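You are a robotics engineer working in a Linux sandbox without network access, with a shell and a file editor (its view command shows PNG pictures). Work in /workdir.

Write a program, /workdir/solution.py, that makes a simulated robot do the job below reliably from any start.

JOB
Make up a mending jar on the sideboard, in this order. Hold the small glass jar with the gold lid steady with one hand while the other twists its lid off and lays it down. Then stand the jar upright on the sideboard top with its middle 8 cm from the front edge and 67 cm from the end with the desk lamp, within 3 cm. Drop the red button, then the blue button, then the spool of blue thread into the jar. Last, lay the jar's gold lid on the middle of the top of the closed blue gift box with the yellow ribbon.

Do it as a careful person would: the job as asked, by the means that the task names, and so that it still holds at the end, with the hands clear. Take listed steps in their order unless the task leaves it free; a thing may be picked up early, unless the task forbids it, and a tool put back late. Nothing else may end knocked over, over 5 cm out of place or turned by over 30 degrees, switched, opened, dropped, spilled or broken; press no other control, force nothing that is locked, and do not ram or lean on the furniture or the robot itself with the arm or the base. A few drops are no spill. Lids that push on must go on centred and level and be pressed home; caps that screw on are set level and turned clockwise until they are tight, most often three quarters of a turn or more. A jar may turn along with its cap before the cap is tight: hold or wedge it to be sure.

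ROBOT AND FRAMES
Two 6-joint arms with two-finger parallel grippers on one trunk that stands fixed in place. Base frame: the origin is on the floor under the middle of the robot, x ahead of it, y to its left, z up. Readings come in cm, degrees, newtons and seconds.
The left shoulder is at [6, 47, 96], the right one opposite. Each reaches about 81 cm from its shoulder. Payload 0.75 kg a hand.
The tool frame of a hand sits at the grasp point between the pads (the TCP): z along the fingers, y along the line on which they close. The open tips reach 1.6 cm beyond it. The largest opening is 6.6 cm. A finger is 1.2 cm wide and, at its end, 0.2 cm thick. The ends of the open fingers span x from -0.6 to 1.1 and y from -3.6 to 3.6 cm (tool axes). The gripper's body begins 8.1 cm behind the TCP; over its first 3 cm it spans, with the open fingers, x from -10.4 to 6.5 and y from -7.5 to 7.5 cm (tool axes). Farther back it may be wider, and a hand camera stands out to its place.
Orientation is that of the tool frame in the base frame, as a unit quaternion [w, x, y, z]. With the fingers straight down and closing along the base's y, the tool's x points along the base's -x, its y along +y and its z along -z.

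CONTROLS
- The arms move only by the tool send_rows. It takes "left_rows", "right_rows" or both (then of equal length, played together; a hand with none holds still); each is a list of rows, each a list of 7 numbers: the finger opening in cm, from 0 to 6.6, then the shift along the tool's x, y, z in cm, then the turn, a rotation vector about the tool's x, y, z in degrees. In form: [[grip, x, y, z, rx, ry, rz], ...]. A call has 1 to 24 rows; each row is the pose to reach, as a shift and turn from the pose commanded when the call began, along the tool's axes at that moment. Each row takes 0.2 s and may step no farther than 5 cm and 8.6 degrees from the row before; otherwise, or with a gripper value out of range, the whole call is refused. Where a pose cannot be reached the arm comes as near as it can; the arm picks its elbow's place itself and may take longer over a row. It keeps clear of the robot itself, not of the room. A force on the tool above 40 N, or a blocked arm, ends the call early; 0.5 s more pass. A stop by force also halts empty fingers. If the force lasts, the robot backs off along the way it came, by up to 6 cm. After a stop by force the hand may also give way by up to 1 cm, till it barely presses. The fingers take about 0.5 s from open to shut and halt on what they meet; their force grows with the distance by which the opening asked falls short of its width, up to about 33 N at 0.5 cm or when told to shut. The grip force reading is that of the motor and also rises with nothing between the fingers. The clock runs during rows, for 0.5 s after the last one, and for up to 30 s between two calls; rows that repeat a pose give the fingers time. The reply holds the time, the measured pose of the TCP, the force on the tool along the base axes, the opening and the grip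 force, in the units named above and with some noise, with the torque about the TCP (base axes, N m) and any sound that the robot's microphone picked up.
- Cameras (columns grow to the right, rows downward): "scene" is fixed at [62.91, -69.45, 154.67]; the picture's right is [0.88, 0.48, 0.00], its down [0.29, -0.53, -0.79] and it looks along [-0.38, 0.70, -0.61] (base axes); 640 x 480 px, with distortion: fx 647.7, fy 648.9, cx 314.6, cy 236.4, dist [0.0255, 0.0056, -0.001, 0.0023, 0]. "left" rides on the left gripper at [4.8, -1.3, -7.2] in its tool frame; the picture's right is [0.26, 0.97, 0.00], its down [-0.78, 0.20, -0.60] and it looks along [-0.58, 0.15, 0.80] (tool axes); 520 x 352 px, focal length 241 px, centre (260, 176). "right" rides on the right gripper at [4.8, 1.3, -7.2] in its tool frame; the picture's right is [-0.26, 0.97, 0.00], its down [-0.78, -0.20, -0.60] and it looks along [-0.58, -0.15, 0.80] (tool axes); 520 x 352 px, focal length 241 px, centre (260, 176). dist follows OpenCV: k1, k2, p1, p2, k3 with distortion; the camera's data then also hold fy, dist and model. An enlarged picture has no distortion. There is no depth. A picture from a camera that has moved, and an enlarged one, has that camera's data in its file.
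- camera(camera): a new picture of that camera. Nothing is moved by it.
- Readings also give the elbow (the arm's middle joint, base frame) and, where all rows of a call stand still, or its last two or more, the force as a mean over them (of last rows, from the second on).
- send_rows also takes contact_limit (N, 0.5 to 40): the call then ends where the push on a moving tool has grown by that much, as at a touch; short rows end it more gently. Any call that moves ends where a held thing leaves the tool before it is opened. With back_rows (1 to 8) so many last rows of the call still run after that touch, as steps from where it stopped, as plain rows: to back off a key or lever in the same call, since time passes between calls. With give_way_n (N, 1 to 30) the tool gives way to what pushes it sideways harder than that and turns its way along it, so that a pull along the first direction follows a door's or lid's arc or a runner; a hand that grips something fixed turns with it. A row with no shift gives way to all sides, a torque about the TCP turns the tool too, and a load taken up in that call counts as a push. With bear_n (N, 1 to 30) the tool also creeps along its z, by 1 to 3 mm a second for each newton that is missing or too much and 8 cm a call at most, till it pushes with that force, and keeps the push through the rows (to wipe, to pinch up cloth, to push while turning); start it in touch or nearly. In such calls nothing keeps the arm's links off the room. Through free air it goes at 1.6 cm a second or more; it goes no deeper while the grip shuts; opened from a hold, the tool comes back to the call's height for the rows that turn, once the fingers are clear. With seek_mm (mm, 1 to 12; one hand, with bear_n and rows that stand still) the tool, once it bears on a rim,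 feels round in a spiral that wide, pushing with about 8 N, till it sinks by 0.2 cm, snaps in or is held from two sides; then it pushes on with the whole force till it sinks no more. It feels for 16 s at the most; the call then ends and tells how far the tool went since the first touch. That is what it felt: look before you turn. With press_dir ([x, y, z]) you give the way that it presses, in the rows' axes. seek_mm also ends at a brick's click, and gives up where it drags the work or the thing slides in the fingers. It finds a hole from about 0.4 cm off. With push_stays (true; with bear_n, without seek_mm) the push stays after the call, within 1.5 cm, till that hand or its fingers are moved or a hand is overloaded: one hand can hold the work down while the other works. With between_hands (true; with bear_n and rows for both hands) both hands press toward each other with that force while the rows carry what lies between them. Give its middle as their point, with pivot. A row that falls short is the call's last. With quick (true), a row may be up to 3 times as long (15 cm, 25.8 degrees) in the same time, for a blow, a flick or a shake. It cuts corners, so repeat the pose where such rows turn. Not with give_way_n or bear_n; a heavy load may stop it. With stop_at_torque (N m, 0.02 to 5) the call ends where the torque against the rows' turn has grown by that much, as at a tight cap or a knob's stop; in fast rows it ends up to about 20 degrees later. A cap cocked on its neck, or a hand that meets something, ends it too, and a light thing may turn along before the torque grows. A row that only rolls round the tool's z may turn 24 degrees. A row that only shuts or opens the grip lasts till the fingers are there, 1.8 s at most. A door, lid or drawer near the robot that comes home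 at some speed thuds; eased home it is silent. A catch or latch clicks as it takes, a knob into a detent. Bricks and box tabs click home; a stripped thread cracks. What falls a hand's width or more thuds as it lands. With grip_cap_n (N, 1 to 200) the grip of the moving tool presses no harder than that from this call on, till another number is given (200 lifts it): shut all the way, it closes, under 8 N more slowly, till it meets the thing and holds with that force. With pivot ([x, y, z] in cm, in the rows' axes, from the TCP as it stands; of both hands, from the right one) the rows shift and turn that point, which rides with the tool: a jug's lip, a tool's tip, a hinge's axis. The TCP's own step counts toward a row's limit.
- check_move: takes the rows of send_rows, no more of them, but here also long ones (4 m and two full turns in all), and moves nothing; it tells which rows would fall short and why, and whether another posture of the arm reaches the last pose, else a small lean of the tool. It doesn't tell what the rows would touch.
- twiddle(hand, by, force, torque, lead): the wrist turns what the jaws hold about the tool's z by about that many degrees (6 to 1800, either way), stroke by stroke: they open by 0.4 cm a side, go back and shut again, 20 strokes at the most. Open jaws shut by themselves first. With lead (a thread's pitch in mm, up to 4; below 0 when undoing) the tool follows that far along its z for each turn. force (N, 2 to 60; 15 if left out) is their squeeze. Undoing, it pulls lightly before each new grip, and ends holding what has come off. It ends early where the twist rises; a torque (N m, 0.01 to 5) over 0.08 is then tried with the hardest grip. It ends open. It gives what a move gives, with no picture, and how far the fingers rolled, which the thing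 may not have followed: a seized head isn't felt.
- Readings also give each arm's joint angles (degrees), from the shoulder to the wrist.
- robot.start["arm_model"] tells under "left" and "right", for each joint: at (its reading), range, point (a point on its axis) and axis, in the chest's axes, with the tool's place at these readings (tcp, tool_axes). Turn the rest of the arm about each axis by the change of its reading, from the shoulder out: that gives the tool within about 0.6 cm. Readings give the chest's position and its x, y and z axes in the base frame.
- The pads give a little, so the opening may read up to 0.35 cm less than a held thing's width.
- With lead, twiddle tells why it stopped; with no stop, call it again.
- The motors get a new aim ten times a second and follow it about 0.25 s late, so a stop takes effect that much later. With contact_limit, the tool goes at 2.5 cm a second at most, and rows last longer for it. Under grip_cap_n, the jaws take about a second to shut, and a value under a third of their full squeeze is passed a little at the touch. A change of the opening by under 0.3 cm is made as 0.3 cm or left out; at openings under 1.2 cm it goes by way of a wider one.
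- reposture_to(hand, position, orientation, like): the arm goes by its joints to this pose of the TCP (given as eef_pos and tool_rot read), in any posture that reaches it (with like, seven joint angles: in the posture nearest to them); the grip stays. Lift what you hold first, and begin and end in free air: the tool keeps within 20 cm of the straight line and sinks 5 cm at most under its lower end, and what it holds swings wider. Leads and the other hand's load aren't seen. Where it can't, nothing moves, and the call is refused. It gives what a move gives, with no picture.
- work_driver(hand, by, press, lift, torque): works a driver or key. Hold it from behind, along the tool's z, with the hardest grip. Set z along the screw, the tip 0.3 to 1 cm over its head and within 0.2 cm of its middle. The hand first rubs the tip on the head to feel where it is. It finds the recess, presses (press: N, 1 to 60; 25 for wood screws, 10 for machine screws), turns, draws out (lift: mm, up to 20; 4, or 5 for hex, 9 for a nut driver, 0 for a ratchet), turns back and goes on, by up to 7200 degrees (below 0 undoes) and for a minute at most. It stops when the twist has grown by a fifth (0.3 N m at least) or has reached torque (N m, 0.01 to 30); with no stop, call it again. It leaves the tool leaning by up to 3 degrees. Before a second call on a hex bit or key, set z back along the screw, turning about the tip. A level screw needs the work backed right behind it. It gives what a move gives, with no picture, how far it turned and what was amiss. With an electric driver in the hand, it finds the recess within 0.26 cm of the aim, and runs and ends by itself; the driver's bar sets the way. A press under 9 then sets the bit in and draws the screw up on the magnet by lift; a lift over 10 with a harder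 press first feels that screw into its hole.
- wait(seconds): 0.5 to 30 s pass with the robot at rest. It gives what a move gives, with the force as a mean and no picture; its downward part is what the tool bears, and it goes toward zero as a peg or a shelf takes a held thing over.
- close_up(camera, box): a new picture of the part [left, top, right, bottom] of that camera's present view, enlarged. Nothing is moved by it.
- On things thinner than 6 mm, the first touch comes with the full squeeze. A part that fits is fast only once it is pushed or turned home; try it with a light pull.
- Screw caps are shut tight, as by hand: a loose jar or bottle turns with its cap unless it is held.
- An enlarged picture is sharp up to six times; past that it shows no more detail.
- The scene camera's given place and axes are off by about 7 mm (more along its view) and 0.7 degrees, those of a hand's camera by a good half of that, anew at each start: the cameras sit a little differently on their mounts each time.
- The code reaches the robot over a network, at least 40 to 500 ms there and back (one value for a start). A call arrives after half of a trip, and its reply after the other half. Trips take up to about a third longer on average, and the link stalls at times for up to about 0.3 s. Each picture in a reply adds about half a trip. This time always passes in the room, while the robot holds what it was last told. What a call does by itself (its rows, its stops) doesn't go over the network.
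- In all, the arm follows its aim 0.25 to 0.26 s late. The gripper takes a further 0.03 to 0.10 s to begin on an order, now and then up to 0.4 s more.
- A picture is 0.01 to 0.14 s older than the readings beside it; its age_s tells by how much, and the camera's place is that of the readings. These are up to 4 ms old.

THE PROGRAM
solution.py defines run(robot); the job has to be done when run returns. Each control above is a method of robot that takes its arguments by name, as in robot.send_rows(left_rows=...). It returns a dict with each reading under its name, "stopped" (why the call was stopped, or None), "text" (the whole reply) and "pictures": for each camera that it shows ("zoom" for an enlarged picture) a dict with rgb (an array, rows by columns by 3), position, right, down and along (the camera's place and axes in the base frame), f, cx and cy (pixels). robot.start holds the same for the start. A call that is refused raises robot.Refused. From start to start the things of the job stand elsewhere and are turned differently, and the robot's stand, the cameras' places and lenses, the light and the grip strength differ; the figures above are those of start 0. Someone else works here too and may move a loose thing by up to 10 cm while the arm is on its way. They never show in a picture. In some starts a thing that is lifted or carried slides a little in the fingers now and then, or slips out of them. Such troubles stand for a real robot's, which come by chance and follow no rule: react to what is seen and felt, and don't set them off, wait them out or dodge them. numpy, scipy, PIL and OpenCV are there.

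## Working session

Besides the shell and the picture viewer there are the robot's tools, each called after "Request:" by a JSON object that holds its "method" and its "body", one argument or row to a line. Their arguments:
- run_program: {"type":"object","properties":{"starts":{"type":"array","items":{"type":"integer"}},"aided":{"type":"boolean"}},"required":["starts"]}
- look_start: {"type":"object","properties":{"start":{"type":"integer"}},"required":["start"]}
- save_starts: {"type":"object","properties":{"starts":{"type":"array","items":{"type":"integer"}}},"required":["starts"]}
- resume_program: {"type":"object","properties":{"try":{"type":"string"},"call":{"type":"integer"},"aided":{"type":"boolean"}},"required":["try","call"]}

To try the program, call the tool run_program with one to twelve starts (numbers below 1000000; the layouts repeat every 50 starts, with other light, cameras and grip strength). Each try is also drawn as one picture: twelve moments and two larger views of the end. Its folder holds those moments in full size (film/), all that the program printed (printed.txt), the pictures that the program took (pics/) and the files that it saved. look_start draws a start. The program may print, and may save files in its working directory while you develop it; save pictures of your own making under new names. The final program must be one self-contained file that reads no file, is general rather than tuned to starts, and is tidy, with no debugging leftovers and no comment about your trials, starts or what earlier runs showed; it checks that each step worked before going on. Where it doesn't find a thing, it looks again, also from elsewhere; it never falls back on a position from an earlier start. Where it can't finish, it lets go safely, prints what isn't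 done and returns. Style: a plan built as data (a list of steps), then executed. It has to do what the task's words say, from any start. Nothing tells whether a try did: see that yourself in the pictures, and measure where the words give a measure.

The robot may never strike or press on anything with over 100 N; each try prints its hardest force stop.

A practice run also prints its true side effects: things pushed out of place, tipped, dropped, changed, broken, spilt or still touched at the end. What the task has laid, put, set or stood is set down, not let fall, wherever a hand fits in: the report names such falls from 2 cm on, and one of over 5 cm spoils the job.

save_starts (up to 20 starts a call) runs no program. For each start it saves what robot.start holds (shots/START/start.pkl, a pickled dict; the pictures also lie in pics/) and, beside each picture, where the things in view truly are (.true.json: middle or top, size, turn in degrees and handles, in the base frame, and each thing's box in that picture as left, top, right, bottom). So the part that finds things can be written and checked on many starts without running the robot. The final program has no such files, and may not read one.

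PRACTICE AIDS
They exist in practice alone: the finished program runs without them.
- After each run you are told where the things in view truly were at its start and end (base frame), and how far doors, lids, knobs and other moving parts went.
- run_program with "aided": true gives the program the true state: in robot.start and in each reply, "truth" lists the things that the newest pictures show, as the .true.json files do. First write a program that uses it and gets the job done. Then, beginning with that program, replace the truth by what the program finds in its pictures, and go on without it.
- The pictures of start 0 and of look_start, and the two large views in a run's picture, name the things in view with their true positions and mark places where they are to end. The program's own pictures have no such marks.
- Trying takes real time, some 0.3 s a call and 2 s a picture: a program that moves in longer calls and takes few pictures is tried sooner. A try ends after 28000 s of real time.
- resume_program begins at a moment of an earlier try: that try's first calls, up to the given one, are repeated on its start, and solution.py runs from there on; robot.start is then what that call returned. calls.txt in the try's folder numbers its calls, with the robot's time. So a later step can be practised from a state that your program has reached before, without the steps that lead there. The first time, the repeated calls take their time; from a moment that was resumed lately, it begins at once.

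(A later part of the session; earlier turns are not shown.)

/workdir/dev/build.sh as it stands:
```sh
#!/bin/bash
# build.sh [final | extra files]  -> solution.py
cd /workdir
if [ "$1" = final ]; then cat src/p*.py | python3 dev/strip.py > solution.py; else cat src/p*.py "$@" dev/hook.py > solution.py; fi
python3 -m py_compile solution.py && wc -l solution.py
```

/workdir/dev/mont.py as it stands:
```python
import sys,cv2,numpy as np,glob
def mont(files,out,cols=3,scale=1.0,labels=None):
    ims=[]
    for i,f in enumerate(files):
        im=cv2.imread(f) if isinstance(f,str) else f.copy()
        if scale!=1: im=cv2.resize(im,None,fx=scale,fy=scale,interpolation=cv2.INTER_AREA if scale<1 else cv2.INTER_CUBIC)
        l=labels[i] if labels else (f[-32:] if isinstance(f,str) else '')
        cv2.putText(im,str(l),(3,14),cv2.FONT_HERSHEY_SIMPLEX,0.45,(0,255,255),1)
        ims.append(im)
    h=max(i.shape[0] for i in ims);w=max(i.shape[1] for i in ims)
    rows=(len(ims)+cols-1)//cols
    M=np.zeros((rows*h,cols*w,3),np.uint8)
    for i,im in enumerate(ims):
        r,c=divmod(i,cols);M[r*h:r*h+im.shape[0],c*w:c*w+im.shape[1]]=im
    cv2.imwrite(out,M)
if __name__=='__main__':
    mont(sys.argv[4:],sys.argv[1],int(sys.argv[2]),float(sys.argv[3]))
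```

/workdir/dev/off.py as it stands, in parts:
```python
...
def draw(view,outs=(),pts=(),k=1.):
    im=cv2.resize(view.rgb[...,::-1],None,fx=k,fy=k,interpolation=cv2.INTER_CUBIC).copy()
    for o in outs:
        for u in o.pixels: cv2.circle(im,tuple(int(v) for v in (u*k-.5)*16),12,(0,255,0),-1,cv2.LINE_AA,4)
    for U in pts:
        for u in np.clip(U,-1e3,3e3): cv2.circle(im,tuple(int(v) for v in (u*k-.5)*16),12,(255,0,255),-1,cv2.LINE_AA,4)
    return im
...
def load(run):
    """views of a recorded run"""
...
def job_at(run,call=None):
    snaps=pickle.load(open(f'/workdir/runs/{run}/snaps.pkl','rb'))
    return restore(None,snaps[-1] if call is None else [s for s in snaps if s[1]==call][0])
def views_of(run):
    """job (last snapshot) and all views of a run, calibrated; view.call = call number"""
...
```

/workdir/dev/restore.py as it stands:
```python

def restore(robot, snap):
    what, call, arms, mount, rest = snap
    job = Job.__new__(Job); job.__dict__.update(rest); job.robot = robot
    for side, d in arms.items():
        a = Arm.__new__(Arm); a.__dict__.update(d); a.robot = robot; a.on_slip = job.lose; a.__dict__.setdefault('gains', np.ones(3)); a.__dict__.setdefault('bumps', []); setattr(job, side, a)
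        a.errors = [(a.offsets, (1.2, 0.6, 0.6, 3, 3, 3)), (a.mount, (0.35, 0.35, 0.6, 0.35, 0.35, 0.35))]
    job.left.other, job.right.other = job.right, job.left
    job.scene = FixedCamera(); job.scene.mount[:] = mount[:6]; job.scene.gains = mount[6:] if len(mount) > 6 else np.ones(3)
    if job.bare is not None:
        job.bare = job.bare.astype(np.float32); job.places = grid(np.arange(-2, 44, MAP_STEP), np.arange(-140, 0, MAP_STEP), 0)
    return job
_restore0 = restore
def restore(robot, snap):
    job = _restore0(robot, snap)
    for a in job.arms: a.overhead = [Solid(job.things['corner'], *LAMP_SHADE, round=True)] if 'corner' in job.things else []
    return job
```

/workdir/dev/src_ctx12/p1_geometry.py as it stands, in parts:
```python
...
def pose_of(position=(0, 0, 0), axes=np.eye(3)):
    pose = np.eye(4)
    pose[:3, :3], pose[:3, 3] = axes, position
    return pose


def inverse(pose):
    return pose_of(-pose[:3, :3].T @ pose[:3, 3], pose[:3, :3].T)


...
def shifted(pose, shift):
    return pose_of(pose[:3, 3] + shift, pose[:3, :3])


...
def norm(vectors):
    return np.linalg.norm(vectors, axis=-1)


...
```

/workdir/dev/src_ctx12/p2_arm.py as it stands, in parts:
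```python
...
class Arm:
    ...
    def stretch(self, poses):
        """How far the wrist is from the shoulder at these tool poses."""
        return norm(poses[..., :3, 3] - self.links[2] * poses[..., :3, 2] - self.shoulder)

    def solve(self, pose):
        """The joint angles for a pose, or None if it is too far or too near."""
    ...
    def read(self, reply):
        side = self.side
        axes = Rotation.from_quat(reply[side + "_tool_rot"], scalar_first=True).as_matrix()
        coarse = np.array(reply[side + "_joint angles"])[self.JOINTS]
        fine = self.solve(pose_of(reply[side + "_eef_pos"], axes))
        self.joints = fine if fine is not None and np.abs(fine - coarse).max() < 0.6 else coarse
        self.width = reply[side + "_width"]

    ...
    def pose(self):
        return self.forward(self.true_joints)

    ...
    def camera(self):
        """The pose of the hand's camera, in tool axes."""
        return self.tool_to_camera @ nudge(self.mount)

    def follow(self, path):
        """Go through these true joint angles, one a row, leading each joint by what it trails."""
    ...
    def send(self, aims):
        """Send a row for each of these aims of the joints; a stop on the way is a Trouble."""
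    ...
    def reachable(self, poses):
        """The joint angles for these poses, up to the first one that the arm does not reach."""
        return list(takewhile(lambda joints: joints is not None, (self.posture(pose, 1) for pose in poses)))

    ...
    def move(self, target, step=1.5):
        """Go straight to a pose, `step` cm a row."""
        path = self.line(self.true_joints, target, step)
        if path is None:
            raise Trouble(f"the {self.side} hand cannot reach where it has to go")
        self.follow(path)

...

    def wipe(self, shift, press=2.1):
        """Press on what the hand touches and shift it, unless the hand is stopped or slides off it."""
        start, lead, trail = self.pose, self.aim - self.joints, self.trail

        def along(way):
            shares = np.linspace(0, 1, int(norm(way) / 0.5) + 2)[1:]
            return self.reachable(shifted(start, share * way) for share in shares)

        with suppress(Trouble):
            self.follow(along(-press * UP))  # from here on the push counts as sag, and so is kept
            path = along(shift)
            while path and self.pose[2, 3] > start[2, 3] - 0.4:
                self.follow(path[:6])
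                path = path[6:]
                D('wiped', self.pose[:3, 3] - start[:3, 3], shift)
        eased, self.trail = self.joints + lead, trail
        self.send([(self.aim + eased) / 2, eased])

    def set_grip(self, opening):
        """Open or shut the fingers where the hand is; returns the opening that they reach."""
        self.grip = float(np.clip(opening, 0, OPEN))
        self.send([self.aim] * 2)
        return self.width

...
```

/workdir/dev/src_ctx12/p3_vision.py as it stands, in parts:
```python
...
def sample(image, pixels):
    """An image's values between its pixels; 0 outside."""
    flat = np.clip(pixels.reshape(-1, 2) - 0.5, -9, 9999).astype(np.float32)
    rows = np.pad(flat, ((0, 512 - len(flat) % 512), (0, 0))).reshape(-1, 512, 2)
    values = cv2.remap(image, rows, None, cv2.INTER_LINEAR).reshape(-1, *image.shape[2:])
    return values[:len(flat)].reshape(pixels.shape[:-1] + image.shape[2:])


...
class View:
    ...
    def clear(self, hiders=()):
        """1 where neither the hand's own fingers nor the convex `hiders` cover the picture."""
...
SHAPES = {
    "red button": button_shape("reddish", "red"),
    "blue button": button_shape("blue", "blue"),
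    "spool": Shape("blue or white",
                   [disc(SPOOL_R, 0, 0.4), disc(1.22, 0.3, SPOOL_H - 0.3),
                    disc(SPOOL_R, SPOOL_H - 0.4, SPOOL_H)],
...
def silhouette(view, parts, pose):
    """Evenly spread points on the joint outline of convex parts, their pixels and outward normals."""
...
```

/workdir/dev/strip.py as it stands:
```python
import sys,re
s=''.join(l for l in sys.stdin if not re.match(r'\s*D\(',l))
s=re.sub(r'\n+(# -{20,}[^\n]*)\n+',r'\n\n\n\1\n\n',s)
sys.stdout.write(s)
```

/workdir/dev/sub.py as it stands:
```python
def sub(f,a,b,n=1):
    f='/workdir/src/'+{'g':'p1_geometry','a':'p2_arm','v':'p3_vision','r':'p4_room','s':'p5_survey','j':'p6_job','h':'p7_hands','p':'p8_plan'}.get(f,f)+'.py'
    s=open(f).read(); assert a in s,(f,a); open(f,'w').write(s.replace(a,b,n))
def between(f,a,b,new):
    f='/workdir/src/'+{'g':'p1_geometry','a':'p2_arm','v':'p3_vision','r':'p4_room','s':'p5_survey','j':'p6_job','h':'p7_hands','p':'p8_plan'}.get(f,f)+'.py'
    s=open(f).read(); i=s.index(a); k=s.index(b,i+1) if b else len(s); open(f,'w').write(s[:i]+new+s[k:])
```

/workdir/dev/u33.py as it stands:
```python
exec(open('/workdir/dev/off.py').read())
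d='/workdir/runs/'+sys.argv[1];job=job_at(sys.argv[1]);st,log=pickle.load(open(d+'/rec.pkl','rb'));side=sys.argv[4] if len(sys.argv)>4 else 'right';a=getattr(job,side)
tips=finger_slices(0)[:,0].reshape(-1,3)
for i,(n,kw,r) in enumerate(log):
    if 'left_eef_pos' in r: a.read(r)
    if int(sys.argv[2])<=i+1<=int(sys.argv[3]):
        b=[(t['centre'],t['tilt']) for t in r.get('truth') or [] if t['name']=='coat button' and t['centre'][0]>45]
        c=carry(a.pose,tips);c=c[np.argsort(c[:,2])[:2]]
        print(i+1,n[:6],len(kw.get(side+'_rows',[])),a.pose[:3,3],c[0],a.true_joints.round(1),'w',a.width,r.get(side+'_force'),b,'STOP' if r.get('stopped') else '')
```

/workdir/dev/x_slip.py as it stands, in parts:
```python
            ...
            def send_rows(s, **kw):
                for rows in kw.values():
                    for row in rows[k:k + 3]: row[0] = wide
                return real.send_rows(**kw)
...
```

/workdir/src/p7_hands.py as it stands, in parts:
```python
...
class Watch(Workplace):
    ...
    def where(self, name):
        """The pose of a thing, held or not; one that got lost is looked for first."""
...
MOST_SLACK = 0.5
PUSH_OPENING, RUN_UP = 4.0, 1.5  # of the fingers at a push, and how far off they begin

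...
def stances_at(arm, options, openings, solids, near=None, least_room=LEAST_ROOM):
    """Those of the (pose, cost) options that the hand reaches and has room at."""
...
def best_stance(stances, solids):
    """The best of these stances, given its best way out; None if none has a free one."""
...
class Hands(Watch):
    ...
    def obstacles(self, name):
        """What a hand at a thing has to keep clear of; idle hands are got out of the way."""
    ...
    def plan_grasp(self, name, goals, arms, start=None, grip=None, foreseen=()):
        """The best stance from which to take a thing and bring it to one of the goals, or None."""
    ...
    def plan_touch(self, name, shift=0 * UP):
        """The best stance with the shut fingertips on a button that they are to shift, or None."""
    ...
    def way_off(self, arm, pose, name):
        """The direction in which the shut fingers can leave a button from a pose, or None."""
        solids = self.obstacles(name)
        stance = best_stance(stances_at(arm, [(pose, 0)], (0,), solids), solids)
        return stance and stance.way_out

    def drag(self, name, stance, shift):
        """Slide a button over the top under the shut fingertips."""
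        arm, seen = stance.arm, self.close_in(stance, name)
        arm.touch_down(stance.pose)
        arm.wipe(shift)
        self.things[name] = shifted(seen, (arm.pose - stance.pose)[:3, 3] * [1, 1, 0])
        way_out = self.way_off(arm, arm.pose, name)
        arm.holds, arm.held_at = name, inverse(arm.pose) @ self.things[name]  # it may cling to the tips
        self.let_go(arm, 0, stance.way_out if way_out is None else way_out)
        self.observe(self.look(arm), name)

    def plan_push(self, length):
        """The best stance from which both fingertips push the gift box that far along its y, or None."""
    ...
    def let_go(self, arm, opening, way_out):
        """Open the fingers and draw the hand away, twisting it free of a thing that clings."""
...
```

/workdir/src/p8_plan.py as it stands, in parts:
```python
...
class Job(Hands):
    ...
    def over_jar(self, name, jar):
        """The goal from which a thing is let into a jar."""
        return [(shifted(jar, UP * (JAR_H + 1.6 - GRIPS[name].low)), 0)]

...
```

```bash
cd /workdir && n=$(grep -m1 "== drop the red" runs/063_start264/dbg.txt | awk '{print $NF}'); python3 dev/u33.py 063_start264 $((n+8)) $((n+45)) left | grep -v -E " wait " | cut -c1-175
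```

```text
145 send_r 3 [56.3  11.44 83.83] [55.97 10.47 82.65] [ 20.3  64.4  40.1  53.9  78.8 147.8] w 0.0 [-27.9, 10.5, 4.0] [([55.0, 8.8, 80.2], 0)] 
146 send_r 1 [56.34 11.31 83.27] [56.02 10.34 82.09] [ 20.4  65.2  39.7  54.1  78.5 147.8] w 0.0 [-20.1, 7.8, 5.5] [([55.0, 8.8, 80.2], 0)] 
148 camera 0 [56.36 11.29 83.27] [56.04 10.32 82.09] [ 20.5  65.3  39.5  54.1  78.5 147.9] w 0.0 None [([55.0, 8.8, 80.2], 0)] 
149 send_r 4 [55.62  9.36 82.06] [55.29  8.38 80.89] [ 22.4  66.7  39.1  54.8  76.5 148.3] w 0.0 [-28.8, 12.6, 5.3] [([55.0, 8.8, 80.2], 0)] 
150 send_r 1 [55.63  9.34 82.07] [55.3   8.36 80.9 ] [ 22.4  66.8  39.   54.8  76.5 148.4] w 0.0 [-12.0, 4.1, 3.5] [([55.0, 8.8, 80.2], 0)] 
151 send_r 1 [55.65  9.36 82.07] [55.32  8.38 80.9 ] [ 22.4  66.8  38.9  54.8  76.5 148.4] w 0.0 [-19.7, 6.7, 3.8] [([55.0, 8.8, 80.2], 0)] 
152 send_r 1 [55.74  9.46 82.11] [55.42  8.49 80.93] [ 22.3  66.7  39.   54.7  76.4 148.4] w 0.0 [-28.4, 9.5, 2.9] [([55.0, 8.8, 80.2], 0)] 
153 send_r 3 [55.96  9.38 81.63] [55.65  8.4  80.46] [ 22.2  68.   37.5  54.9  76.5 148.5] w 0.0 [-30.4, 10.4, 5.0] [([55.0, 8.8, 80.2], 0)] 
154 send_r 1 [56.16  9.25 81.85] [55.85  8.27 80.67] [ 22.3  68.7  35.7  54.7  77.  149.5] w 0.0 [-31.7, 11.1, 4.6] [([55.0, 8.8, 80.2], 0)] 
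155 send_r 7 [56.2  12.07 81.58] [55.87 11.08 80.41] [ 19.6  66.   41.9  55.3  77.7 145.2] w 0.0 [29.9, -11.6, -7.0] [([55.0, 8.9, 80.2], 0)] 
156 send_r 7 [57.45 15.05 81.64] [57.14 14.08 80.46] [ 16.6  66.1  41.   53.8  79.8 144.3] w 0.0 [31.0, -9.6, -9.5] [([55.0, 8.9, 80.2], 0)] 
157 send_r 7 [57.7  17.76 81.83] [57.4  16.78 80.65] [ 13.9  64.   45.4  54.2  80.4 140.7] w 0.0 [30.2, -7.8, -9.0] [([55.0, 8.9, 80.2], 0)] 
158 send_r 5 [58.19 20.24 81.9 ] [57.87 19.26 80.73] [ 11.4  64.   45.2  53.5  82.7 139.2] w 0.0 [23.5, -5.5, -7.3] [([55.0, 8.9, 80.2], 0)] 
159 send_r 2 [58.   20.27 81.61] [57.68 19.28 80.44] [ 11.3  63.9  46.1  53.7  82.4 138.6] w 0.0 [13.8, -0.7, -0.2] [([55.0, 8.9, 80.2], 0)] 
160 send_r 2 [57.98 20.27 81.57] [57.66 19.29 80.4 ] [ 11.4  63.9  46.1  53.6  82.4 138.7] w 0.0 [12.4, -2.1, 0.4] [([55.0, 8.9, 80.2], 0)] 
161 send_r 3 [58.27 21.63 82.51] [57.93 20.64 81.35] [  9.9  63.7  45.   53.4  84.9 139.5] w 0.0 [-4.1, -1.1, -8.2] [([55.0, 8.9, 80.2], 0)] 
163 camera 0 [58.3  21.66 82.62] [57.97 20.67 81.46] [  9.9  63.5  45.1  53.4  84.9 139.5] w 0.0 None [([55.0, 8.9, 80.2], 0)] 
164 send_r 4 [58.45 26.04 85.7 ] [58.13 25.06 84.52] [  5.6  58.5  48.7  51.9  88.4 137.7] w 0.0 [19.3, -2.2, -6.8] [([55.0, 8.9, 80.2], 0)] 
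166 camera 0 [58.43 26.06 85.74] [58.1  25.08 84.56] [  5.6  58.5  48.6  51.9  88.5 137.8] w 0.0 None [([55.0, 8.9, 80.2], 0)] 
167 send_r 7 [57.47 15.11 86.52] [57.17 14.16 85.32] [ 16.8  60.   43.1  52.4  81.  150.4] w 0.0 [-24.8, 6.6, 2.8] [([55.0, 8.9, 80.2], 0)] 
168 send_r 1 [57.51 15.02 86.52] [57.21 14.07 85.32] [ 16.9  60.2  42.8  52.4  81.  150.9] w 0.0 [6.4, -1.7, 3.4] [([55.0, 8.9, 80.2], 0)] 
170 camera 0 [57.48 15.01 86.47] [57.18 14.06 85.27] [ 16.9  60.2  42.8  52.4  81.1 150.9] w 0.0 None [([55.0, 8.9, 80.2], 0)] 
171 camera 0 [57.48 15.01 86.47] [57.18 14.06 85.27] [ 16.9  60.2  42.8  52.4  81.1 150.9] w 0.0 None [([55.0, 8.9, 80.2], 0)] 
172 send_r 4 [55.83 11.43 82.98] [55.49 10.48 81.79] [ 20.6  63.7  43.   53.8  77.3 150.9] w 0.0 [-20.2, 7.0, 4.5] [([55.0, 8.9, 80.2], 0)] 
173 send_r 2 [56.14 11.3  83.11] [55.8  10.35 81.92] [ 20.6  64.3  41.4  53.7  77.5 151.7] w 0.0 [-30.0, 9.9, 4.7] [([55.0, 8.9, 80.2], 0)] 
175 camera 0 [56.15 11.29 83.12] [55.81 10.34 81.93] [ 20.6  64.4  41.3  53.7  77.6 151.8] w 0.0 None [([55.0, 8.9, 80.2], 0)] 
176 send_r 4 [55.7   9.37 82.35] [55.38  8.42 81.15] [ 22.6  65.9  39.7  53.6  75.8 152.9] w 0.0 [-23.7, 10.9, 4.1] [([55.0, 8.9, 80.2], 0)] 
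177 send_r 2 [55.72  9.36 82.36] [55.4   8.4  81.16] [ 22.6  65.7  40.   53.7  75.6 152.3] w 0.0 [17.4, -7.8, -3.1] [([55.0, 8.9, 80.2], 0)] 
178 send_r 1 [55.66  9.48 82.2 ] [55.33  8.53 81.01] [ 22.5  65.8  40.1  53.7  75.8 152.2] w 0.0 [23.8, -9.7, -3.7] [([55.0, 8.9, 80.2], 0)] 
179 send_r 3 [55.58  9.4  81.54] [55.26  8.44 80.35] [ 22.6  66.1  41.   54.4  74.8 151.4] w 0.0 [-2.3, 2.0, 6.2] [([55.0, 8.8, 80.2], 0)] 
180 send_r 2 [55.6   9.4  81.51] [55.28  8.44 80.32] [ 22.6  65.9  41.5  54.6  74.5 150.6] w 0.0 [-21.8, 10.1, 10.4] [([55.0, 8.8, 80.2], 0)] 
181 send_r 1 [55.71  9.31 81.49] [55.4   8.34 80.3 ] [ 22.6  66.1  41.3  54.8  74.2 150.5] w 0.0 [16.6, -4.9, 5.7] [([55.1, 8.7, 80.2], 0)] 
182 send_r 5 [55.88  9.17 81.49] [55.58  8.19 80.31] [ 22.5  66.2  41.3  55.5  73.6 149.6] w 0.0 [-25.7, 11.6, 21.2] [([55.3, 8.6, 80.2], 0)] 
```

```bash
cd /workdir && awk '/drop the red/{f=1} f' runs/063_start264/dbg.txt | grep -v -E "settle" | cut -c1-170 | sed -n 25,34p; python3 dev/u33.py 063_start264 183 200 left | grep -v -E " wait " | cut -c1-175; python3 -c "
exec(open('/workdir/dev/off.py').read())
print(job_at('063_start264').left.limits)"; for s in 191 241 291 264; do tail -n1 runs/063_start$s/dbg.txt; done; python3 dev/mont.py dev/m.png 3 0.8 $(ls runs/063_start264/pics/*left*.png | awk -F/ '{n=$NF+0} n>=175 && n<=215' | head -6); ls runs/063_start264/pics/*left*.png | awk -F/ '{n=$NF+0} n>=160 && n<=215 {printf $NF" "}'
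```

```text
clings red button 0.42 0.41 1.28 2.43
spot red button [57.64 16.   80.  ] [0. 0. 0.] 0.0 [([56.7, 20.7], 83.8, 7)]
TROUBLE the red button is not where it was 193
== drop the red button into the jar 193
travel left [ 16.31  32.25 113.98] 12 -0.1 [ 55. -31. 103.   0. 108.  -0.]
travel right [ 31.24  -7.53 106.  ] 1 2.5 [57. 23. 58. -0. 99.  2.]
spot jar [37.09 -1.27 80.  ] [-0.01  0.    0.  ] 1.0 [([37.0, -1.1], 80.0, 0)]
in jar red button 0.0
travel right [ 35.59 -18.73 106.  ] 1 2.5 [ 36.   1.  91.  17.  77. -57.]
spot jar [37.1  -1.27 80.  ] [0.   0.01 0.  ] 1.0 [([37.0, -1.1], 80.0, 0)]
183 send_r 6 [55.98 10.7  81.52] [55.67  9.72 80.34] [ 21.1  65.8  42.2  55.3  75.5 147.5] w 0.0 [20.9, -14.1, 5.2] [([55.4, 10.1, 80.2], 0)] 
184 send_r 6 [57.62 15.28 81.44] [57.31 14.31 80.26] [ 16.3  65.2  43.4  54.4  78.  146.3] w 0.0 [18.4, -9.8, 6.4] [([56.4, 13.5, 80.3], 1)] 
185 send_r 6 [57.79 16.58 81.4 ] [57.46 15.62 80.22] [ 15.1  66.   41.6  53.4  80.7 145.6] w 0.0 [-26.0, -3.9, 16.8] [([56.5, 14.8, 80.2], 0)] 
186 send_r 2 [57.85 16.57 81.41] [57.52 15.61 80.22] [ 15.1  66.2  41.3  53.4  80.8 145.8] w 0.0 [-28.4, 7.6, 7.1] [([56.5, 14.8, 80.2], 0)] 
187 send_r 2 [57.85 16.54 81.37] [57.52 15.58 80.18] [ 15.2  66.2  41.3  53.2  80.7 145.9] w 0.0 [-26.6, 7.4, 8.0] [([56.5, 14.8, 80.2], 0)] 
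188 send_r 3 [57.98 18.15 81.67] [57.64 17.2  80.48] [ 13.7  65.4  42.3  52.7  82.1 145. ] w 0.0 [31.3, -7.7, -8.8] [([56.7, 16.4, 80.4], 8)] 
190 camera 0 [57.97 18.18 81.68] [57.63 17.23 80.49] [ 13.6  65.3  42.4  52.7  82.1 144.9] w 0.0 None [([56.7, 16.4, 80.4], 8)] 
191 send_r 5 [58.12 22.45 85.41] [57.77 21.49 84.23] [  9.4  59.8  46.4  51.9  86.7 144.2] w 0.0 [23.9, -5.1, -6.6] [([56.7, 20.7, 84.2], 7)] 
193 camera 0 [58.14 22.47 85.52] [57.78 21.51 84.34] [  9.4  59.7  46.3  51.9  86.8 144.3] w 0.0 None [([56.7, 20.7, 84.3], 7)] 
194 send_r 24 [ 35.22  18.18 107.94] [ 34.66  17.96 106.5 ] [32.  10.8 76.4 26.8 96.6 75.9] w 0.0 [16.8, -8.6, 5.2] [] 
195 send_r 23 [ 15.95  32.85 114.24] [ 15.3   33.3  112.68] [ 55.1 -34.  104.6  -0.3 107.1  -0.4] w 0.0 [6.8, -6.3, 8.5] [] 
196 send_r 0 [ 15.92  32.9  114.15] [ 15.27  33.36 112.59] [ 55.2 -34.1 104.8  -0.3 107.1  -0.3] w 0.0 [5.4, -4.9, 5.3] [] 
198 camera 0 [ 15.91  32.91 114.14] [ 15.26  33.37 112.58] [ 55.2 -34.1 104.8  -0.3 107.1  -0.3] w 0.0 None [] 
199 send_r 0 [ 15.89  32.94 114.12] [ 15.23  33.4  112.56] [ 55.1 -34.2 104.9  -0.3 107.2  -0.4] w 0.0 [3.5, -4.6, 2.5] [] 
[[-175. -104.    2. -175.    8. -175.]
 [ 175.   70.  178.  175.  126.  175.]]
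cpu 212 calls 344
cpu 191 calls 538
cpu 250 calls 422
cpu 195 calls 788
169_left.png 174_left.png 190_left.png 193_left.png 198_left.png 203_left.png 
```

View /workdir/dev/m.png

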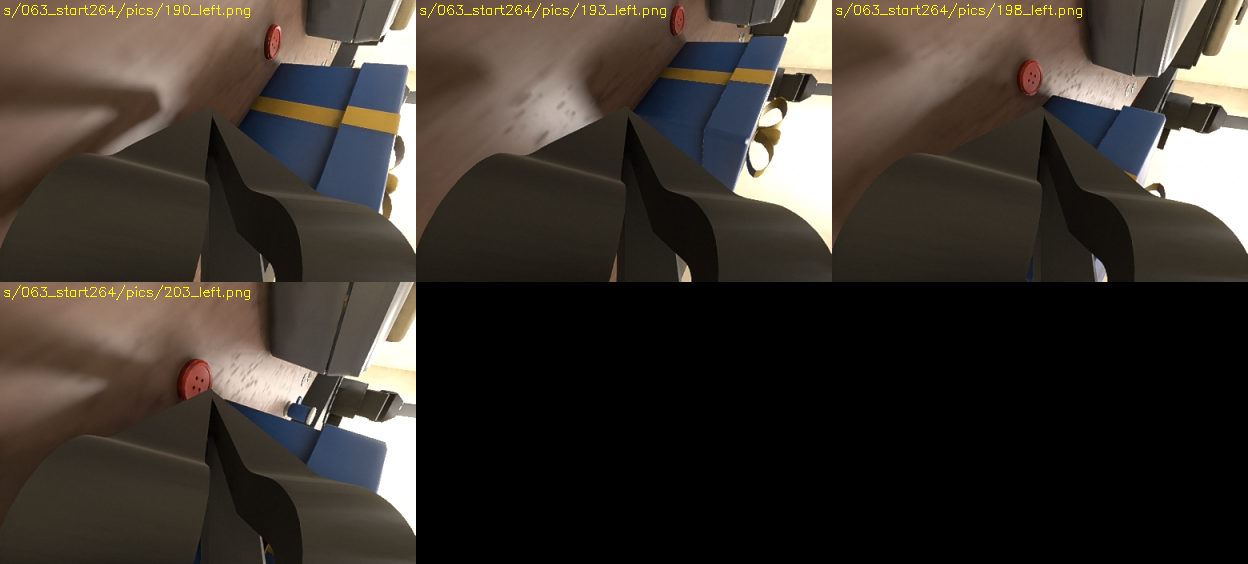

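```bash
cd /workdir && grep -E "^clings" runs/0[45]*/dbg.txt runs/063*/dbg.txt | awk '{if ($(NF-1)>$NF || $(NF-1)>1.0) print}' | cut -c1-100 | head -30; grep -n "def fit" -A24 src/p3_vision.py; grep -n "def clear" -A14 src/p3_vision.py
```

```text
runs/042_start173/dbg.txt:clings lid 0.87 0.25
runs/043_start173/dbg.txt:clings lid 0.87 0.87 1.97 0.6
runs/046_start208/dbg.txt:clings lid 0.45 0.42 0.91 0.83
runs/052_start264/dbg.txt:clings red button 0.32 0.3 1.46 1.63
runs/058_start191/dbg.txt:clings red button 0.62 0.57 2.28 3.4
runs/058_start191/dbg.txt:clings red button 0.0 0.23 1.64 0.9
runs/058_start91/dbg.txt:clings red button 0.19 0.17 0.46 0.41
runs/063_start264/dbg.txt:clings red button 0.42 0.41 1.28 2.43
runs/063_start38/dbg.txt:clings red button 0.26 0.22 1.06 2.14
315:def fit(views, shape, pose, leeway, reach=0.6, hiders=(), frame=None):
316-    """The pose that fits the thing's outline best, and the share of the outline that bears it out.
317-
318-    `leeway` is how far `pose` may be off along and about each axis of the base, or of `frame`.
319-    """
320-    change = np.zeros(6)
321-    cameras = [view.pose for view in views]
322-
323-    def misfits():
324-        now = moved(pose, change, frame)
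325-        return [outline.misfit(now, camera) for outline, camera in zip(outlines, cameras)]
326-
327-    for narrowing in (1, 0.5, 0.25, 0.1):
328-        outlines = [trace(view, shape, moved(pose, change, frame), reach * narrowing, hiders)
329-                    for view in views]
330-        adjust([(change, leeway)], lambda: np.concatenate(misfits()), 0.8 + 4 * narrowing)
331-    pose = moved(pose, change, frame)
332-    return pose, max(outline.support(pose) for outline in outlines)
95:    def clear(self, hiders=()):
96-        """1 where neither the hand's own fingers nor the convex `hiders` cover the picture."""
97-        covers = [self.project(corners) for corners in hiders]
98-        if self.on_hand:
99-            covers += [self.project(finger(self.width, side, 0.07), self.owner.camera)
100-                       for side in (-1, 1)]
101-        mask = self.rgb.any(axis=2).astype(np.float32)
102-        for pixels in covers:
103-            cv2.fillConvexPoly(mask, cv2.convexHull(np.clip(pixels, -2e4, 2e4).astype(np.int32)), 0)
104-        return mask
105-
106-
107-def balance(views):
108-    """Take out a camera's colour cast, by what it shows of the robot's dark fingers or base plate."""
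109-    if views[0].on_hand:
```

```bash
cd /workdir && cat > dev/u39.py <<'E'
exec(open('/workdir/dev/off.py').read())
job,views=views_of('063_start264')
vs=[v for v in views if v.owner is job.left and v.call>=189][:4]
print([v.call for v in vs])
ims=[v.rgb[...,::-1] for v in vs]
cv2.imwrite('dev/m.png',np.vstack([np.hstack(ims[:2]),np.hstack(ims[2:4])]))
st,log=pickle.load(open('/workdir/runs/063_start264/rec.pkl','rb'))
last=None
for i,(n,kw,r) in enumerate(log[193:]):
    b=[(t['centre'],t['tilt']) for t in r.get('truth') or [] if t['name']=='coat button' and abs(t['centre'][1]+14.2)>.5]
    if b and n=='camera' and i<120: print(i+194,kw,b)
E
python3 dev/u39.py
```

```text
[190, 193, 210, 213]
198 {'camera': 'right'} [([15.8, 32.6, 111.5], 57)]
201 {'camera': 'right'} [([15.7, 32.7, 111.5], 57)]
205 {'camera': 'right'} [([15.7, 32.7, 111.5], 57)]
207 {'camera': 'scene'} [([15.7, 32.7, 111.5], 57)]
210 {'camera': 'left'} [([15.8, 26.8, 82.5], 170)]
213 {'camera': 'left'} [([15.7, 26.8, 82.5], 170)]
217 {'camera': 'left'} [([15.8, 26.8, 82.5], 170)]
222 {'camera': 'right'} [([15.7, 26.8, 82.5], 171)]
225 {'camera': 'right'} [([15.8, 26.8, 82.5], 170)]
229 {'camera': 'right'} [([15.7, 26.8, 82.5], 171)]
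232 {'camera': 'right'} [([15.7, 26.8, 82.5], 171)]
235 {'camera': 'right'} [([15.7, 26.8, 82.5], 171)]
239 {'camera': 'right'} [([15.8, 26.8, 82.5], 171)]
244 {'camera': 'left'} [([15.7, 26.7, 82.5], 171)]
247 {'camera': 'left'} [([15.8, 26.8, 82.5], 171)]
251 {'camera': 'left'} [([15.7, 26.7, 82.5], 171)]
254 {'camera': 'left'} [([15.7, 26.8, 82.5], 171)]
257 {'camera': 'left'} [([15.7, 26.8, 82.5], 171)]
262 {'camera': 'right'} [([15.7, 26.8, 82.5], 170)]
265 {'camera': 'right'} [([15.7, 26.8, 82.5], 171)]
269 {'camera': 'right'} [([15.7, 26.7, 82.5], 170)]
272 {'camera': 'right'} [([15.7, 26.8, 82.5], 170)]
275 {'camera': 'right'} [([15.7, 26.8, 82.5], 171)]
279 {'camera': 'right'} [([15.7, 26.8, 82.5], 171)]
```

View /workdir/dev/m.png

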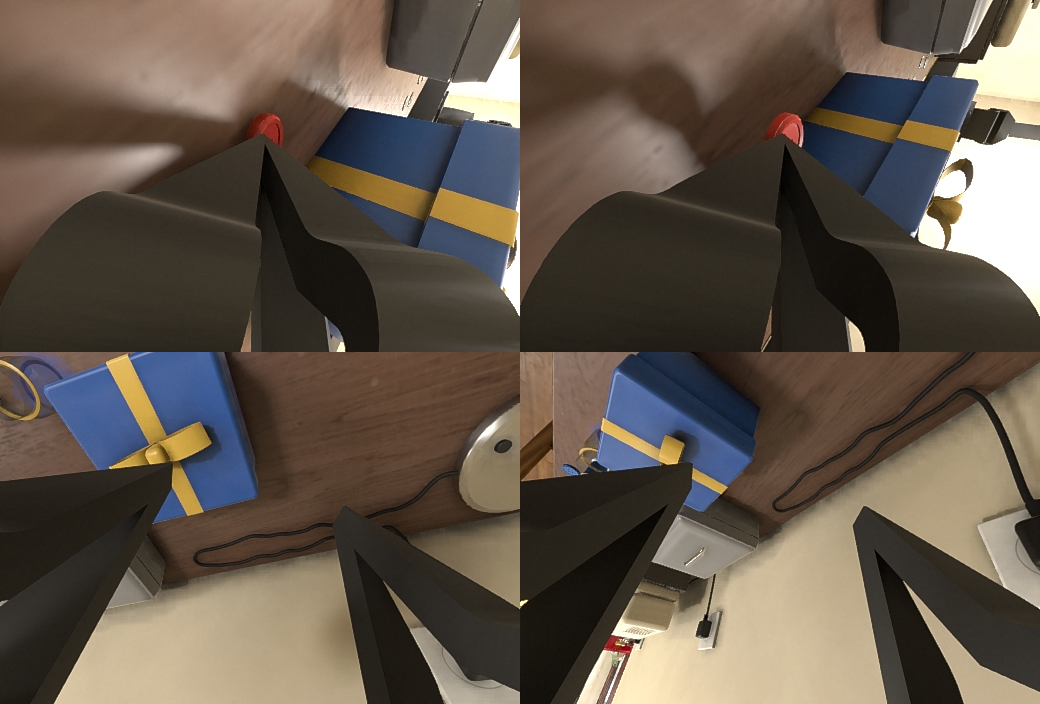

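```bash
cd /workdir && cat > solution.py <<'E'
def run(robot):
    def show(tag):
        r=robot.camera(camera='left');print(tag,[(t['centre'],t['tilt']) for t in r['truth'] if t['name']=='coat button' and t['centre'][1]>0])
    def go(g,x=0,y=0,z=0,n=3):
        r=robot.send_rows(left_rows=[[g,x*k/n,y*k/n,z*k/n,0,0,0] for k in range(1,n+1)]);print(g,r['left_eef_pos'],r['left_width'],end=' ');show('')
    go(0,z=-1);go(1.2);go(1.2,z=-1);go(2.4);go(2.4,z=-1)
E
```

```text
(no output)
```

Request:
{"method": "resume_program", "body": {
  "try": "063_start264",
  "call": 190,
  "aided": true
}}

```text
start 264: the program ran to its end; ended at 336 s after 10 calls; force stops 0; side effects: none; picture: runs/064_start264/film.png
truly, at the start (base frame, cm): small honey jar middle [45.0, 13.0, 95.5], turned -90.0 degrees; sideboard top top [49.8, -4.0, 80.0], turned -90.0 degrees; coat button middle [55.0, 8.8, 80.2], turned -142.0 degrees; jar small top [45.0, 13.0, 92.7], turned -90.0 degrees; coat button middle [31.7, -14.2, 80.2], turned 97.0 degrees; thread spool middle [36.0, -8.1, 82.1], turned 66.0 degrees; small honey jar lid middle [45.0, 13.0, 98.2], turned -90.0 degrees; gift box lid middle [45.0, 13.0, 89.7], turned -90.0 degrees; fifty pence till key middle [41.0, -46.4, 93.4], slid to -0.0 (shut 0.0, open 0.4); one pound fifty till key middle [41.0, -52.0, 93.4], slid to -0.0 (shut 0.0, open 0.4); twenty pence till key middle [41.0, -40.8, 93.4], slid to -0.0 (shut 0.0, open 0.4); clear till key middle [41.0, -57.6, 93.4], slid to -0.0 (shut 0.0, open 0.4); cash till key middle [41.0, -63.2, 93.4], slid to -0.0 (shut 0.0, open 0.4); shop till middle [48.0, -52.0, 90.2], turned -90.0 degrees; till drawer middle [42.6, -52.0, 83.2], slid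 to 0.0 (shut 0.0, open 15.0); gift box middle [45.0, 13.0, 84.8], turned -90.0 degrees
truly, at the end (base frame, cm): small honey jar middle [37.0, -1.1, 83.2], turned -61.0 degrees; sideboard top top [49.8, -4.0, 80.0], turned -90.0 degrees; coat button middle [56.8, 17.6, 80.2], turned -143.0 degrees; jar small top [37.0, -1.1, 80.4], turned -61.0 degrees; coat button middle [31.7, -14.2, 80.2], turned 97.0 degrees; thread spool middle [36.0, -8.1, 82.1], turned 66.0 degrees; small honey jar lid middle [42.7, -21.2, 80.8], turned 179.0 degrees; gift box lid middle [45.1, 12.9, 89.7], turned -90.0 degrees; desk lamp cord middle [66.3, 25.8, 81.9]; gift box middle [45.0, 13.0, 84.8], turned -90.0 degrees; desk lamp plug middle [69.8, 37.0, 100.0], turned -90.0 degrees; desk lamp switch middle [57.3, 49.3, 82.2], slid to -0.0 (shut 0.0, open 0.2); cash box middle [58.0, -13.0, 82.6], turned -90.0 degrees; twenty pence till key middle [41.0, -40.8, 93.4], slid to -0.0 (shut 0.0, open 0.4); desk lamp middle [50.1, 54.0, 102.8], turned -90.0 degrees; cash box lid middle [57.8, -13.0, 87.6], turned to -0.0 degrees (shut 0.0, open 105.0)
truly, parts that move: fifty pence till key slides from 0 (shut) to 4 (open) mm: -0 at the start, -0 to -0 on the way, -0 at the end; one pound fifty till key slides from 0 (shut) to 4 (open) mm: -0 at the start, -0 to -0 on the way, -0 at the end; twenty pence till key slides from 0 (shut) to 4 (open) mm: -0 at the start, -0 to -0 on the way, -0 at the end; clear till key slides from 0 (shut) to 4 (open) mm: -0 at the start, -0 to -0 on the way, -0 at the end; cash till key slides from 0 (shut) to 4 (open) mm: -0 at the start, -0 to -0 on the way, -0 at the end; till drawer slides from 0 (shut) to 150 (open) mm: 0 at the start, 0 to 0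 on the way, 0 at the end; desk lamp switch slides from 0 (shut) to 2 (open) mm: -0 at the start, -0 to -0 on the way, -0 at the end; cash box key turns from 0 (shut) to 90 (open) degrees: 0 at the start, 0 to 0 on the way, 0 at the end
0 [58.57, 19.82, 83.49] 0.0  [([56.7, 17.3, 80.9], 8)]
1.2 [58.61, 19.84, 83.54] 1.2  [([56.8, 17.6, 80.2], 0)]
1.2 [58.87, 20.59, 84.22] 1.2  [([56.8, 17.6, 80.2], 0)]
2.4 [58.8, 20.71, 84.34] 2.39  [([56.8, 17.6, 80.2], 0)]
2.4 [58.99, 21.4, 84.71] 2.39  [([56.8, 17.6, 80.2], 0)]
```

```bash
cd /workdir && dev/build.sh final; cat > dev/u40.py <<'E'
exec(open('/workdir/dev/off.py').read())
def D(*a): pass
for run in sys.argv[1:]:
    snaps=pickle.load(open(f'/workdir/runs/{run}/snaps.pkl','rb'));job=job_at(run,[s[1] for s in snaps if 'red' in s[0]][0]);n='red button';box=job.things['gift box'];goals=job.over_jar(n,job.where('jar'))
    for L in (0,-4,4,6):
        job.things['gift box']=box;push=job.plan_push(L) if L else None
        job.things['gift box']=box@pose_of((0,L,0))
        if L and not push: print(run,L,'no push');continue
        g=job.plan_grasp(n,goals,job.arms);s=job.plan_touch(n)
        print(run,L,'push',push and round(push.merit,1),'grasp',g and (g.arm.side,round(g.room,1),round(g.cost,1)),'touch',s and (s.arm.side,round(s.room,1),round(s.cost,1),s.pose[2,0].round(2),s.arm.stretch(s.pose).round(1),s.arm.solve(s.pose)[1].round(1)),flush=True)
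E
python3 dev/u40.py 063_start264 063_start38 & python3 dev/u40.py 063_start463; wait
```

```text
2122 solution.py
063_start264 0 push None grasp None touch ('left', np.float64(0.3), np.float64(1.1), np.float64(0.27), np.float64(58.7), np.float64(66.4))
063_start463 0 push None grasp None touch ('left', np.float64(1.6), np.float64(1.0), np.float64(-0.32), np.float64(58.2), np.float64(61.1))
063_start264 -4 no push
063_start264 4 push 0.6 grasp None touch ('left', np.float64(0.9), np.float64(0.8), np.float64(-0.26), np.float64(58.8), np.float64(65.7))
063_start463 -4 no push
063_start463 4 push 1.1 grasp None touch ('left', np.float64(1.6), np.float64(1.1), np.float64(-0.32), np.float64(58.3), np.float64(61.5))
063_start264 6 push -0.1 grasp ('left', np.float64(0.4), np.float64(0.7)) touch ('left', np.float64(1.6), np.float64(0.5), np.float64(-0.23), np.float64(56.8), np.float64(57.9))
063_start463 6 push 1.1 grasp ('left', np.float64(1.2), np.float64(0.9)) touch ('right', np.float64(1.5), np.float64(0.5), np.float64(-0.32), np.float64(56.8), np.float64(56.4))
063_start38 0 push None grasp None touch ('left', np.float64(0.8), np.float64(0.7), np.float64(0.43), np.float64(57.6), np.float64(61.5))
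063_start38 -4 push 1.0 grasp None touch ('left', np.float64(1.5), np.float64(1.1), np.float64(-0.31), np.float64(58.3), np.float64(61.5))
063_start38 4 push 0.3 grasp ('left', np.float64(1.6), np.float64(0.6)) touch ('left', np.float64(1.6), np.float64(0.5), np.float64(-0.19), np.float64(57.4), np.float64(54.6))
063_start38 6 push 0.3 grasp ('left', np.float64(2.0), np.float64(0.4)) touch ('left', np.float64(1.6), np.float64(0.1), np.float64(-0.21), np.float64(54.0), np.float64(49.0))
```

```bash
cd /workdir
cat > dev/e1.py <<'E'
exec(open('dev/sub.py').read())
between('a','    def wipe(self','    def set_grip','''    def wipe(self, shift, press=1.7):
        """Press on what the hand touches and shift it, unless the hand is stopped or slides off it."""
        start, lead, trail = self.pose, self.aim - self.joints, self.trail
        nod = np.degrees(press / norm(start[:3, 3] - self.shoulder))
        shares = np.linspace(0, 1, int(norm(shift) / 0.5) + 2)[1:]
        path = self.reachable(shifted(start, share * shift) for share in shares)
        with suppress(Trouble):
            for _ in range(2):  # the shoulder's push counts as sag from here on, and so is kept
                self.follow([self.true_joints + (0, nod / 2, 0, 0, 0, 0)])
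            D('pressed', self.pose[:3, 3] - start[:3, 3], self.aim - self.joints, self.joints[1], self.pose[2, 0])
            while path and self.pose[2, 3] > start[2, 3] - 0.4:
                self.follow(path[:6])
                path = path[6:]
                D('wiped', self.pose[:3, 3] - start[:3, 3], shift)
        eased, self.trail = self.joints + lead, trail
        self.send([(self.aim + eased) / 2, eased])

''')
sub('a','''            for _ in range(2):  # the shoulder's push counts as sag from here on, and so is kept
                self.follow([self.true_joints + (0, nod / 2, 0, 0, 0, 0)])
''','''            self.follow([self.true_joints + (0, share * nod, 0, 0, 0, 0) for share in (0.3, 0.6, 1)])
''')
sub('a','''        nod = np.degrees(press / norm(start[:3, 3] - self.shoulder))
''','''        nod = np.degrees(press / norm(start[:3, 3] - self.shoulder))  # counts as sag, and so is kept
''')
sub('h','''        """The direction in which the shut fingers can leave a button from a pose, or None."""
        solids = self.obstacles(name)
        stance = best_stance(stances_at(arm, [(pose, 0)], (0,), solids), solids)''','''        """The direction in which the fingers can leave a dragged button from a pose, or None."""
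        solids = self.obstacles(name)
        stance = best_stance(stances_at(arm, [(pose, 0)], (AJAR,), solids), solids)''')
sub('h','''        arm.holds, arm.held_at = name, inverse(arm.pose) @ self.things[name]  # it may cling to the tips
        self.let_go(arm, 0, stance.way_out if way_out is None else way_out)
''','''        way_out = stance.way_out if way_out is None else way_out
        held_at = inverse(arm.pose) @ self.things[name]
        arm.move(shifted(arm.pose, way_out), 0.5)
        arm.holds, arm.held_at = name, held_at  # it may cling to the tips
        self.let_go(arm, AJAR, way_out)
''')
sub('h','''PUSH_OPENING, RUN_UP''','''AJAR = 1.2  # an opening that frees a button stuck between the tips
PUSH_OPENING, RUN_UP''')
E
python3 dev/e1.py; grep -n -B8 -A3 "is not where" runs/063_start241/dbg.txt | grep -v settle | cut -c1-170 | head -50; cat dev/u31.py | head -40
```

```text
206-   touch 0.35 [-0.04  0.02  0.04]
207-wiped [-0.82 -0.75 -0.18] [-0.91 -0.77  0.  ]
208-clings red button 0.73 0.75 0.21 1.22
209-spot red button [55.88  0.29 80.  ] [ 0.08 -0.22  0.  ] 1.0 [([56.1, 0.5], 80.0, 0), ([35.7, -5.4], 80.0, 0)]
210-pick red button ('right', array([55.54,  0.17, 81.68]), np.float64(44.0), 3.6, np.float64(0.9), np.float64(1.17), array([0., 0., 1.]))
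211-travel right [55.54  0.17 88.68] 1 -0.1 [ 49.  50.  54. -32.  40.  47.]
212-spot red button [55.88  0.29 80.  ] [0. 0. 0.] 0.0 [([56.1, 0.5], 80.0, 0), ([35.7, -5.4], 80.0, 0)]
213:TROUBLE the red button is not where it was 289
214-== drop the red button into the jar 289
215-travel right [ 36.59 -11.36 106.  ] 1 0.0 [49. 23. 58. -0. 99.  1.]
216-spot jar [42.67 -6.18 80.  ] [-0.03 -0.02  0.  ] 1.0 [([42.8, -6.0], 80.0, 0)]
--
229-  leaning red button [55.89  0.42 80.06] [-0.09  0.09  0.99] [0.75 0.94 0.18 0.85]
230-recognise red button [55.9   0.41 80.  ] [0. 0. 1.] [0.71 1.   0.19 0.84] [([56.1, 0.5], 80.0, 0), ([35.7, -5.4], 80.0, 0)]
231-pick red button ('right', array([55.56,  0.28, 81.68]), np.float64(44.0), 3.6, np.float64(1.0), np.float64(1.18), array([0., 0., 1.]))
232-travel left [ 16.31  32.26 114.01] 1 2.5 [ 55. -31. 103.  -0. 108.  -0.]
233-travel right [55.56  0.28 88.68] 1 0.0 [ 49.  51.  54. -32.  40.  47.]
236-spot red button [55.85  0.34 80.  ] [-0.05 -0.06  0.  ] 0.12 [([56.1, 0.5], 80.0, 0), ([35.7, -5.4], 80.0, 0)]
237:TROUBLE the red button is not where it was 322
238-== drop the red button into the jar 322
239-travel right [ 36.55 -11.33 106.  ] 1 0.0 [49. 23. 58. -0. 99.  1.]
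240-spot jar [42.67 -6.17 80.  ] [ 0.01 -0.05  0.  ] 1.0 [([42.8, -6.0], 80.0, 0)]
--
327-in jar blue button 0.512
328-== drop the spool into the jar 430
329-pick spool ('right', array([ 49.07, -14.26,  84.55]), np.float64(8.0), 4.4, np.float64(1.8), np.float64(0.28), array([-0.14,  0.02,  0.99]))
330-travel right [ 48.11 -14.09  91.48] 1 2.3 [40. 35. 66. -6. 74. 52.]
331-spot spool [ 48.92 -14.26  80.  ] [ 0.05 -0.03  0.  ] 0.92 [([49.0, -14.1], 80.0, 0)]
334-spot spool [ 48.92 -14.26  80.  ] [0. 0. 0.] 0.0 [([44.1, -16.4], 80.0, 0)]
335:TROUBLE the spool is not where it was 439
336-== drop the spool into the jar 439
337-travel right [ 36.59 -11.36 106.  ] 1 2.4 [49. 23. 58. -0. 99.  1.]
338-spot jar [42.66 -6.17 80.  ] [-0.04 -0.02  0.  ] 1.0 [([42.8, -6.0], 80.0, 0)]
# mock of the red button's step + push back for places behind the gift box, slack spent: u31.py cases
import sys;A=sys.argv[1:];sys.argv=sys.argv[:1]
exec(open('/workdir/dev/mc.py').read())
ATTEMPTS=5;base={}
for J,r in eval(A[0]):
    if J not in base:
        job=make(np.array(J,float),[np.array(r),np.array((-14.3,-13.4)),np.array((-1,-22.))])
        with contextlib.redirect_stdout(io.StringIO()): execute(job,PLAN[2:6])
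        base[J]=job
    job=deepcopy(base[J]);job.notes=[];job.things['red button']=pose_of((*np.add(J,r),80));t=time.time();out=io.StringIO();job.slack=MOST_SLACK
    with contextlib.redirect_stdout(out): execute(job,[PLAN[6],PLAN[9]])
    print('FAIL' if 'Not done' in out.getvalue() else 'ok',J,r,*job.notes,f'H{job.left.least:.1f} {time.time()-t:.0f}s',job.where('gift box')[:2,3],*dict.fromkeys(l[32:] for l in out.getvalue().split('\n') if l.startswith(('drop','push'))),flush=True)
```

```bash
cd /workdir && cat > dev/u41.py <<'E'
exec(open('/workdir/dev/off.py').read())
ims=[]
for run,calls,p in (('063_start241',(289,322),(55.88,.3,80)),('058_start141',(159,),(52.67,2.18,80))):
    job,views=views_of(run)
    for v in views:
        if v.call in calls:
            px=silhouette(v,SHAPES['red button'].parts,pose_of(p))[1];print(run,v.call,sample(v.clear(),px).mean());ims.append(draw(v,pts=[px]))
cv2.imwrite('dev/m.png',np.hstack(ims))
E
python3 dev/u41.py
```

```text
Traceback (most recent call last):
  File "/workdir/dev/u41.py", line 8, in <module>
    cv2.imwrite('dev/m.png',np.hstack(ims))
                            ~~~~~~~~~^^^^^
ValueError: need at least one array to concatenate
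```

View /workdir/dev/m.png

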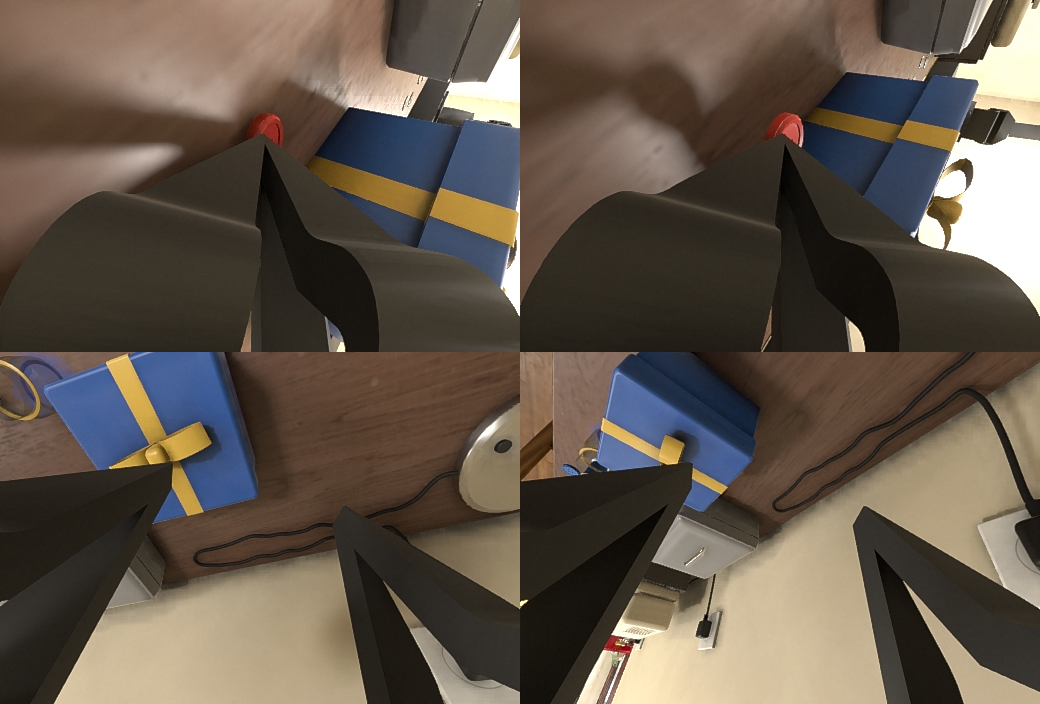

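```bash
cd /workdir && sed -i 's/if v.call in calls:/if v.on_hand and any(c-2<=v.call<=c for c in calls):/' dev/u41.py && python3 dev/u41.py
```

```text
063_start241 288 0.0
063_start241 321 0.14114584
058_start141 158 0.0
```

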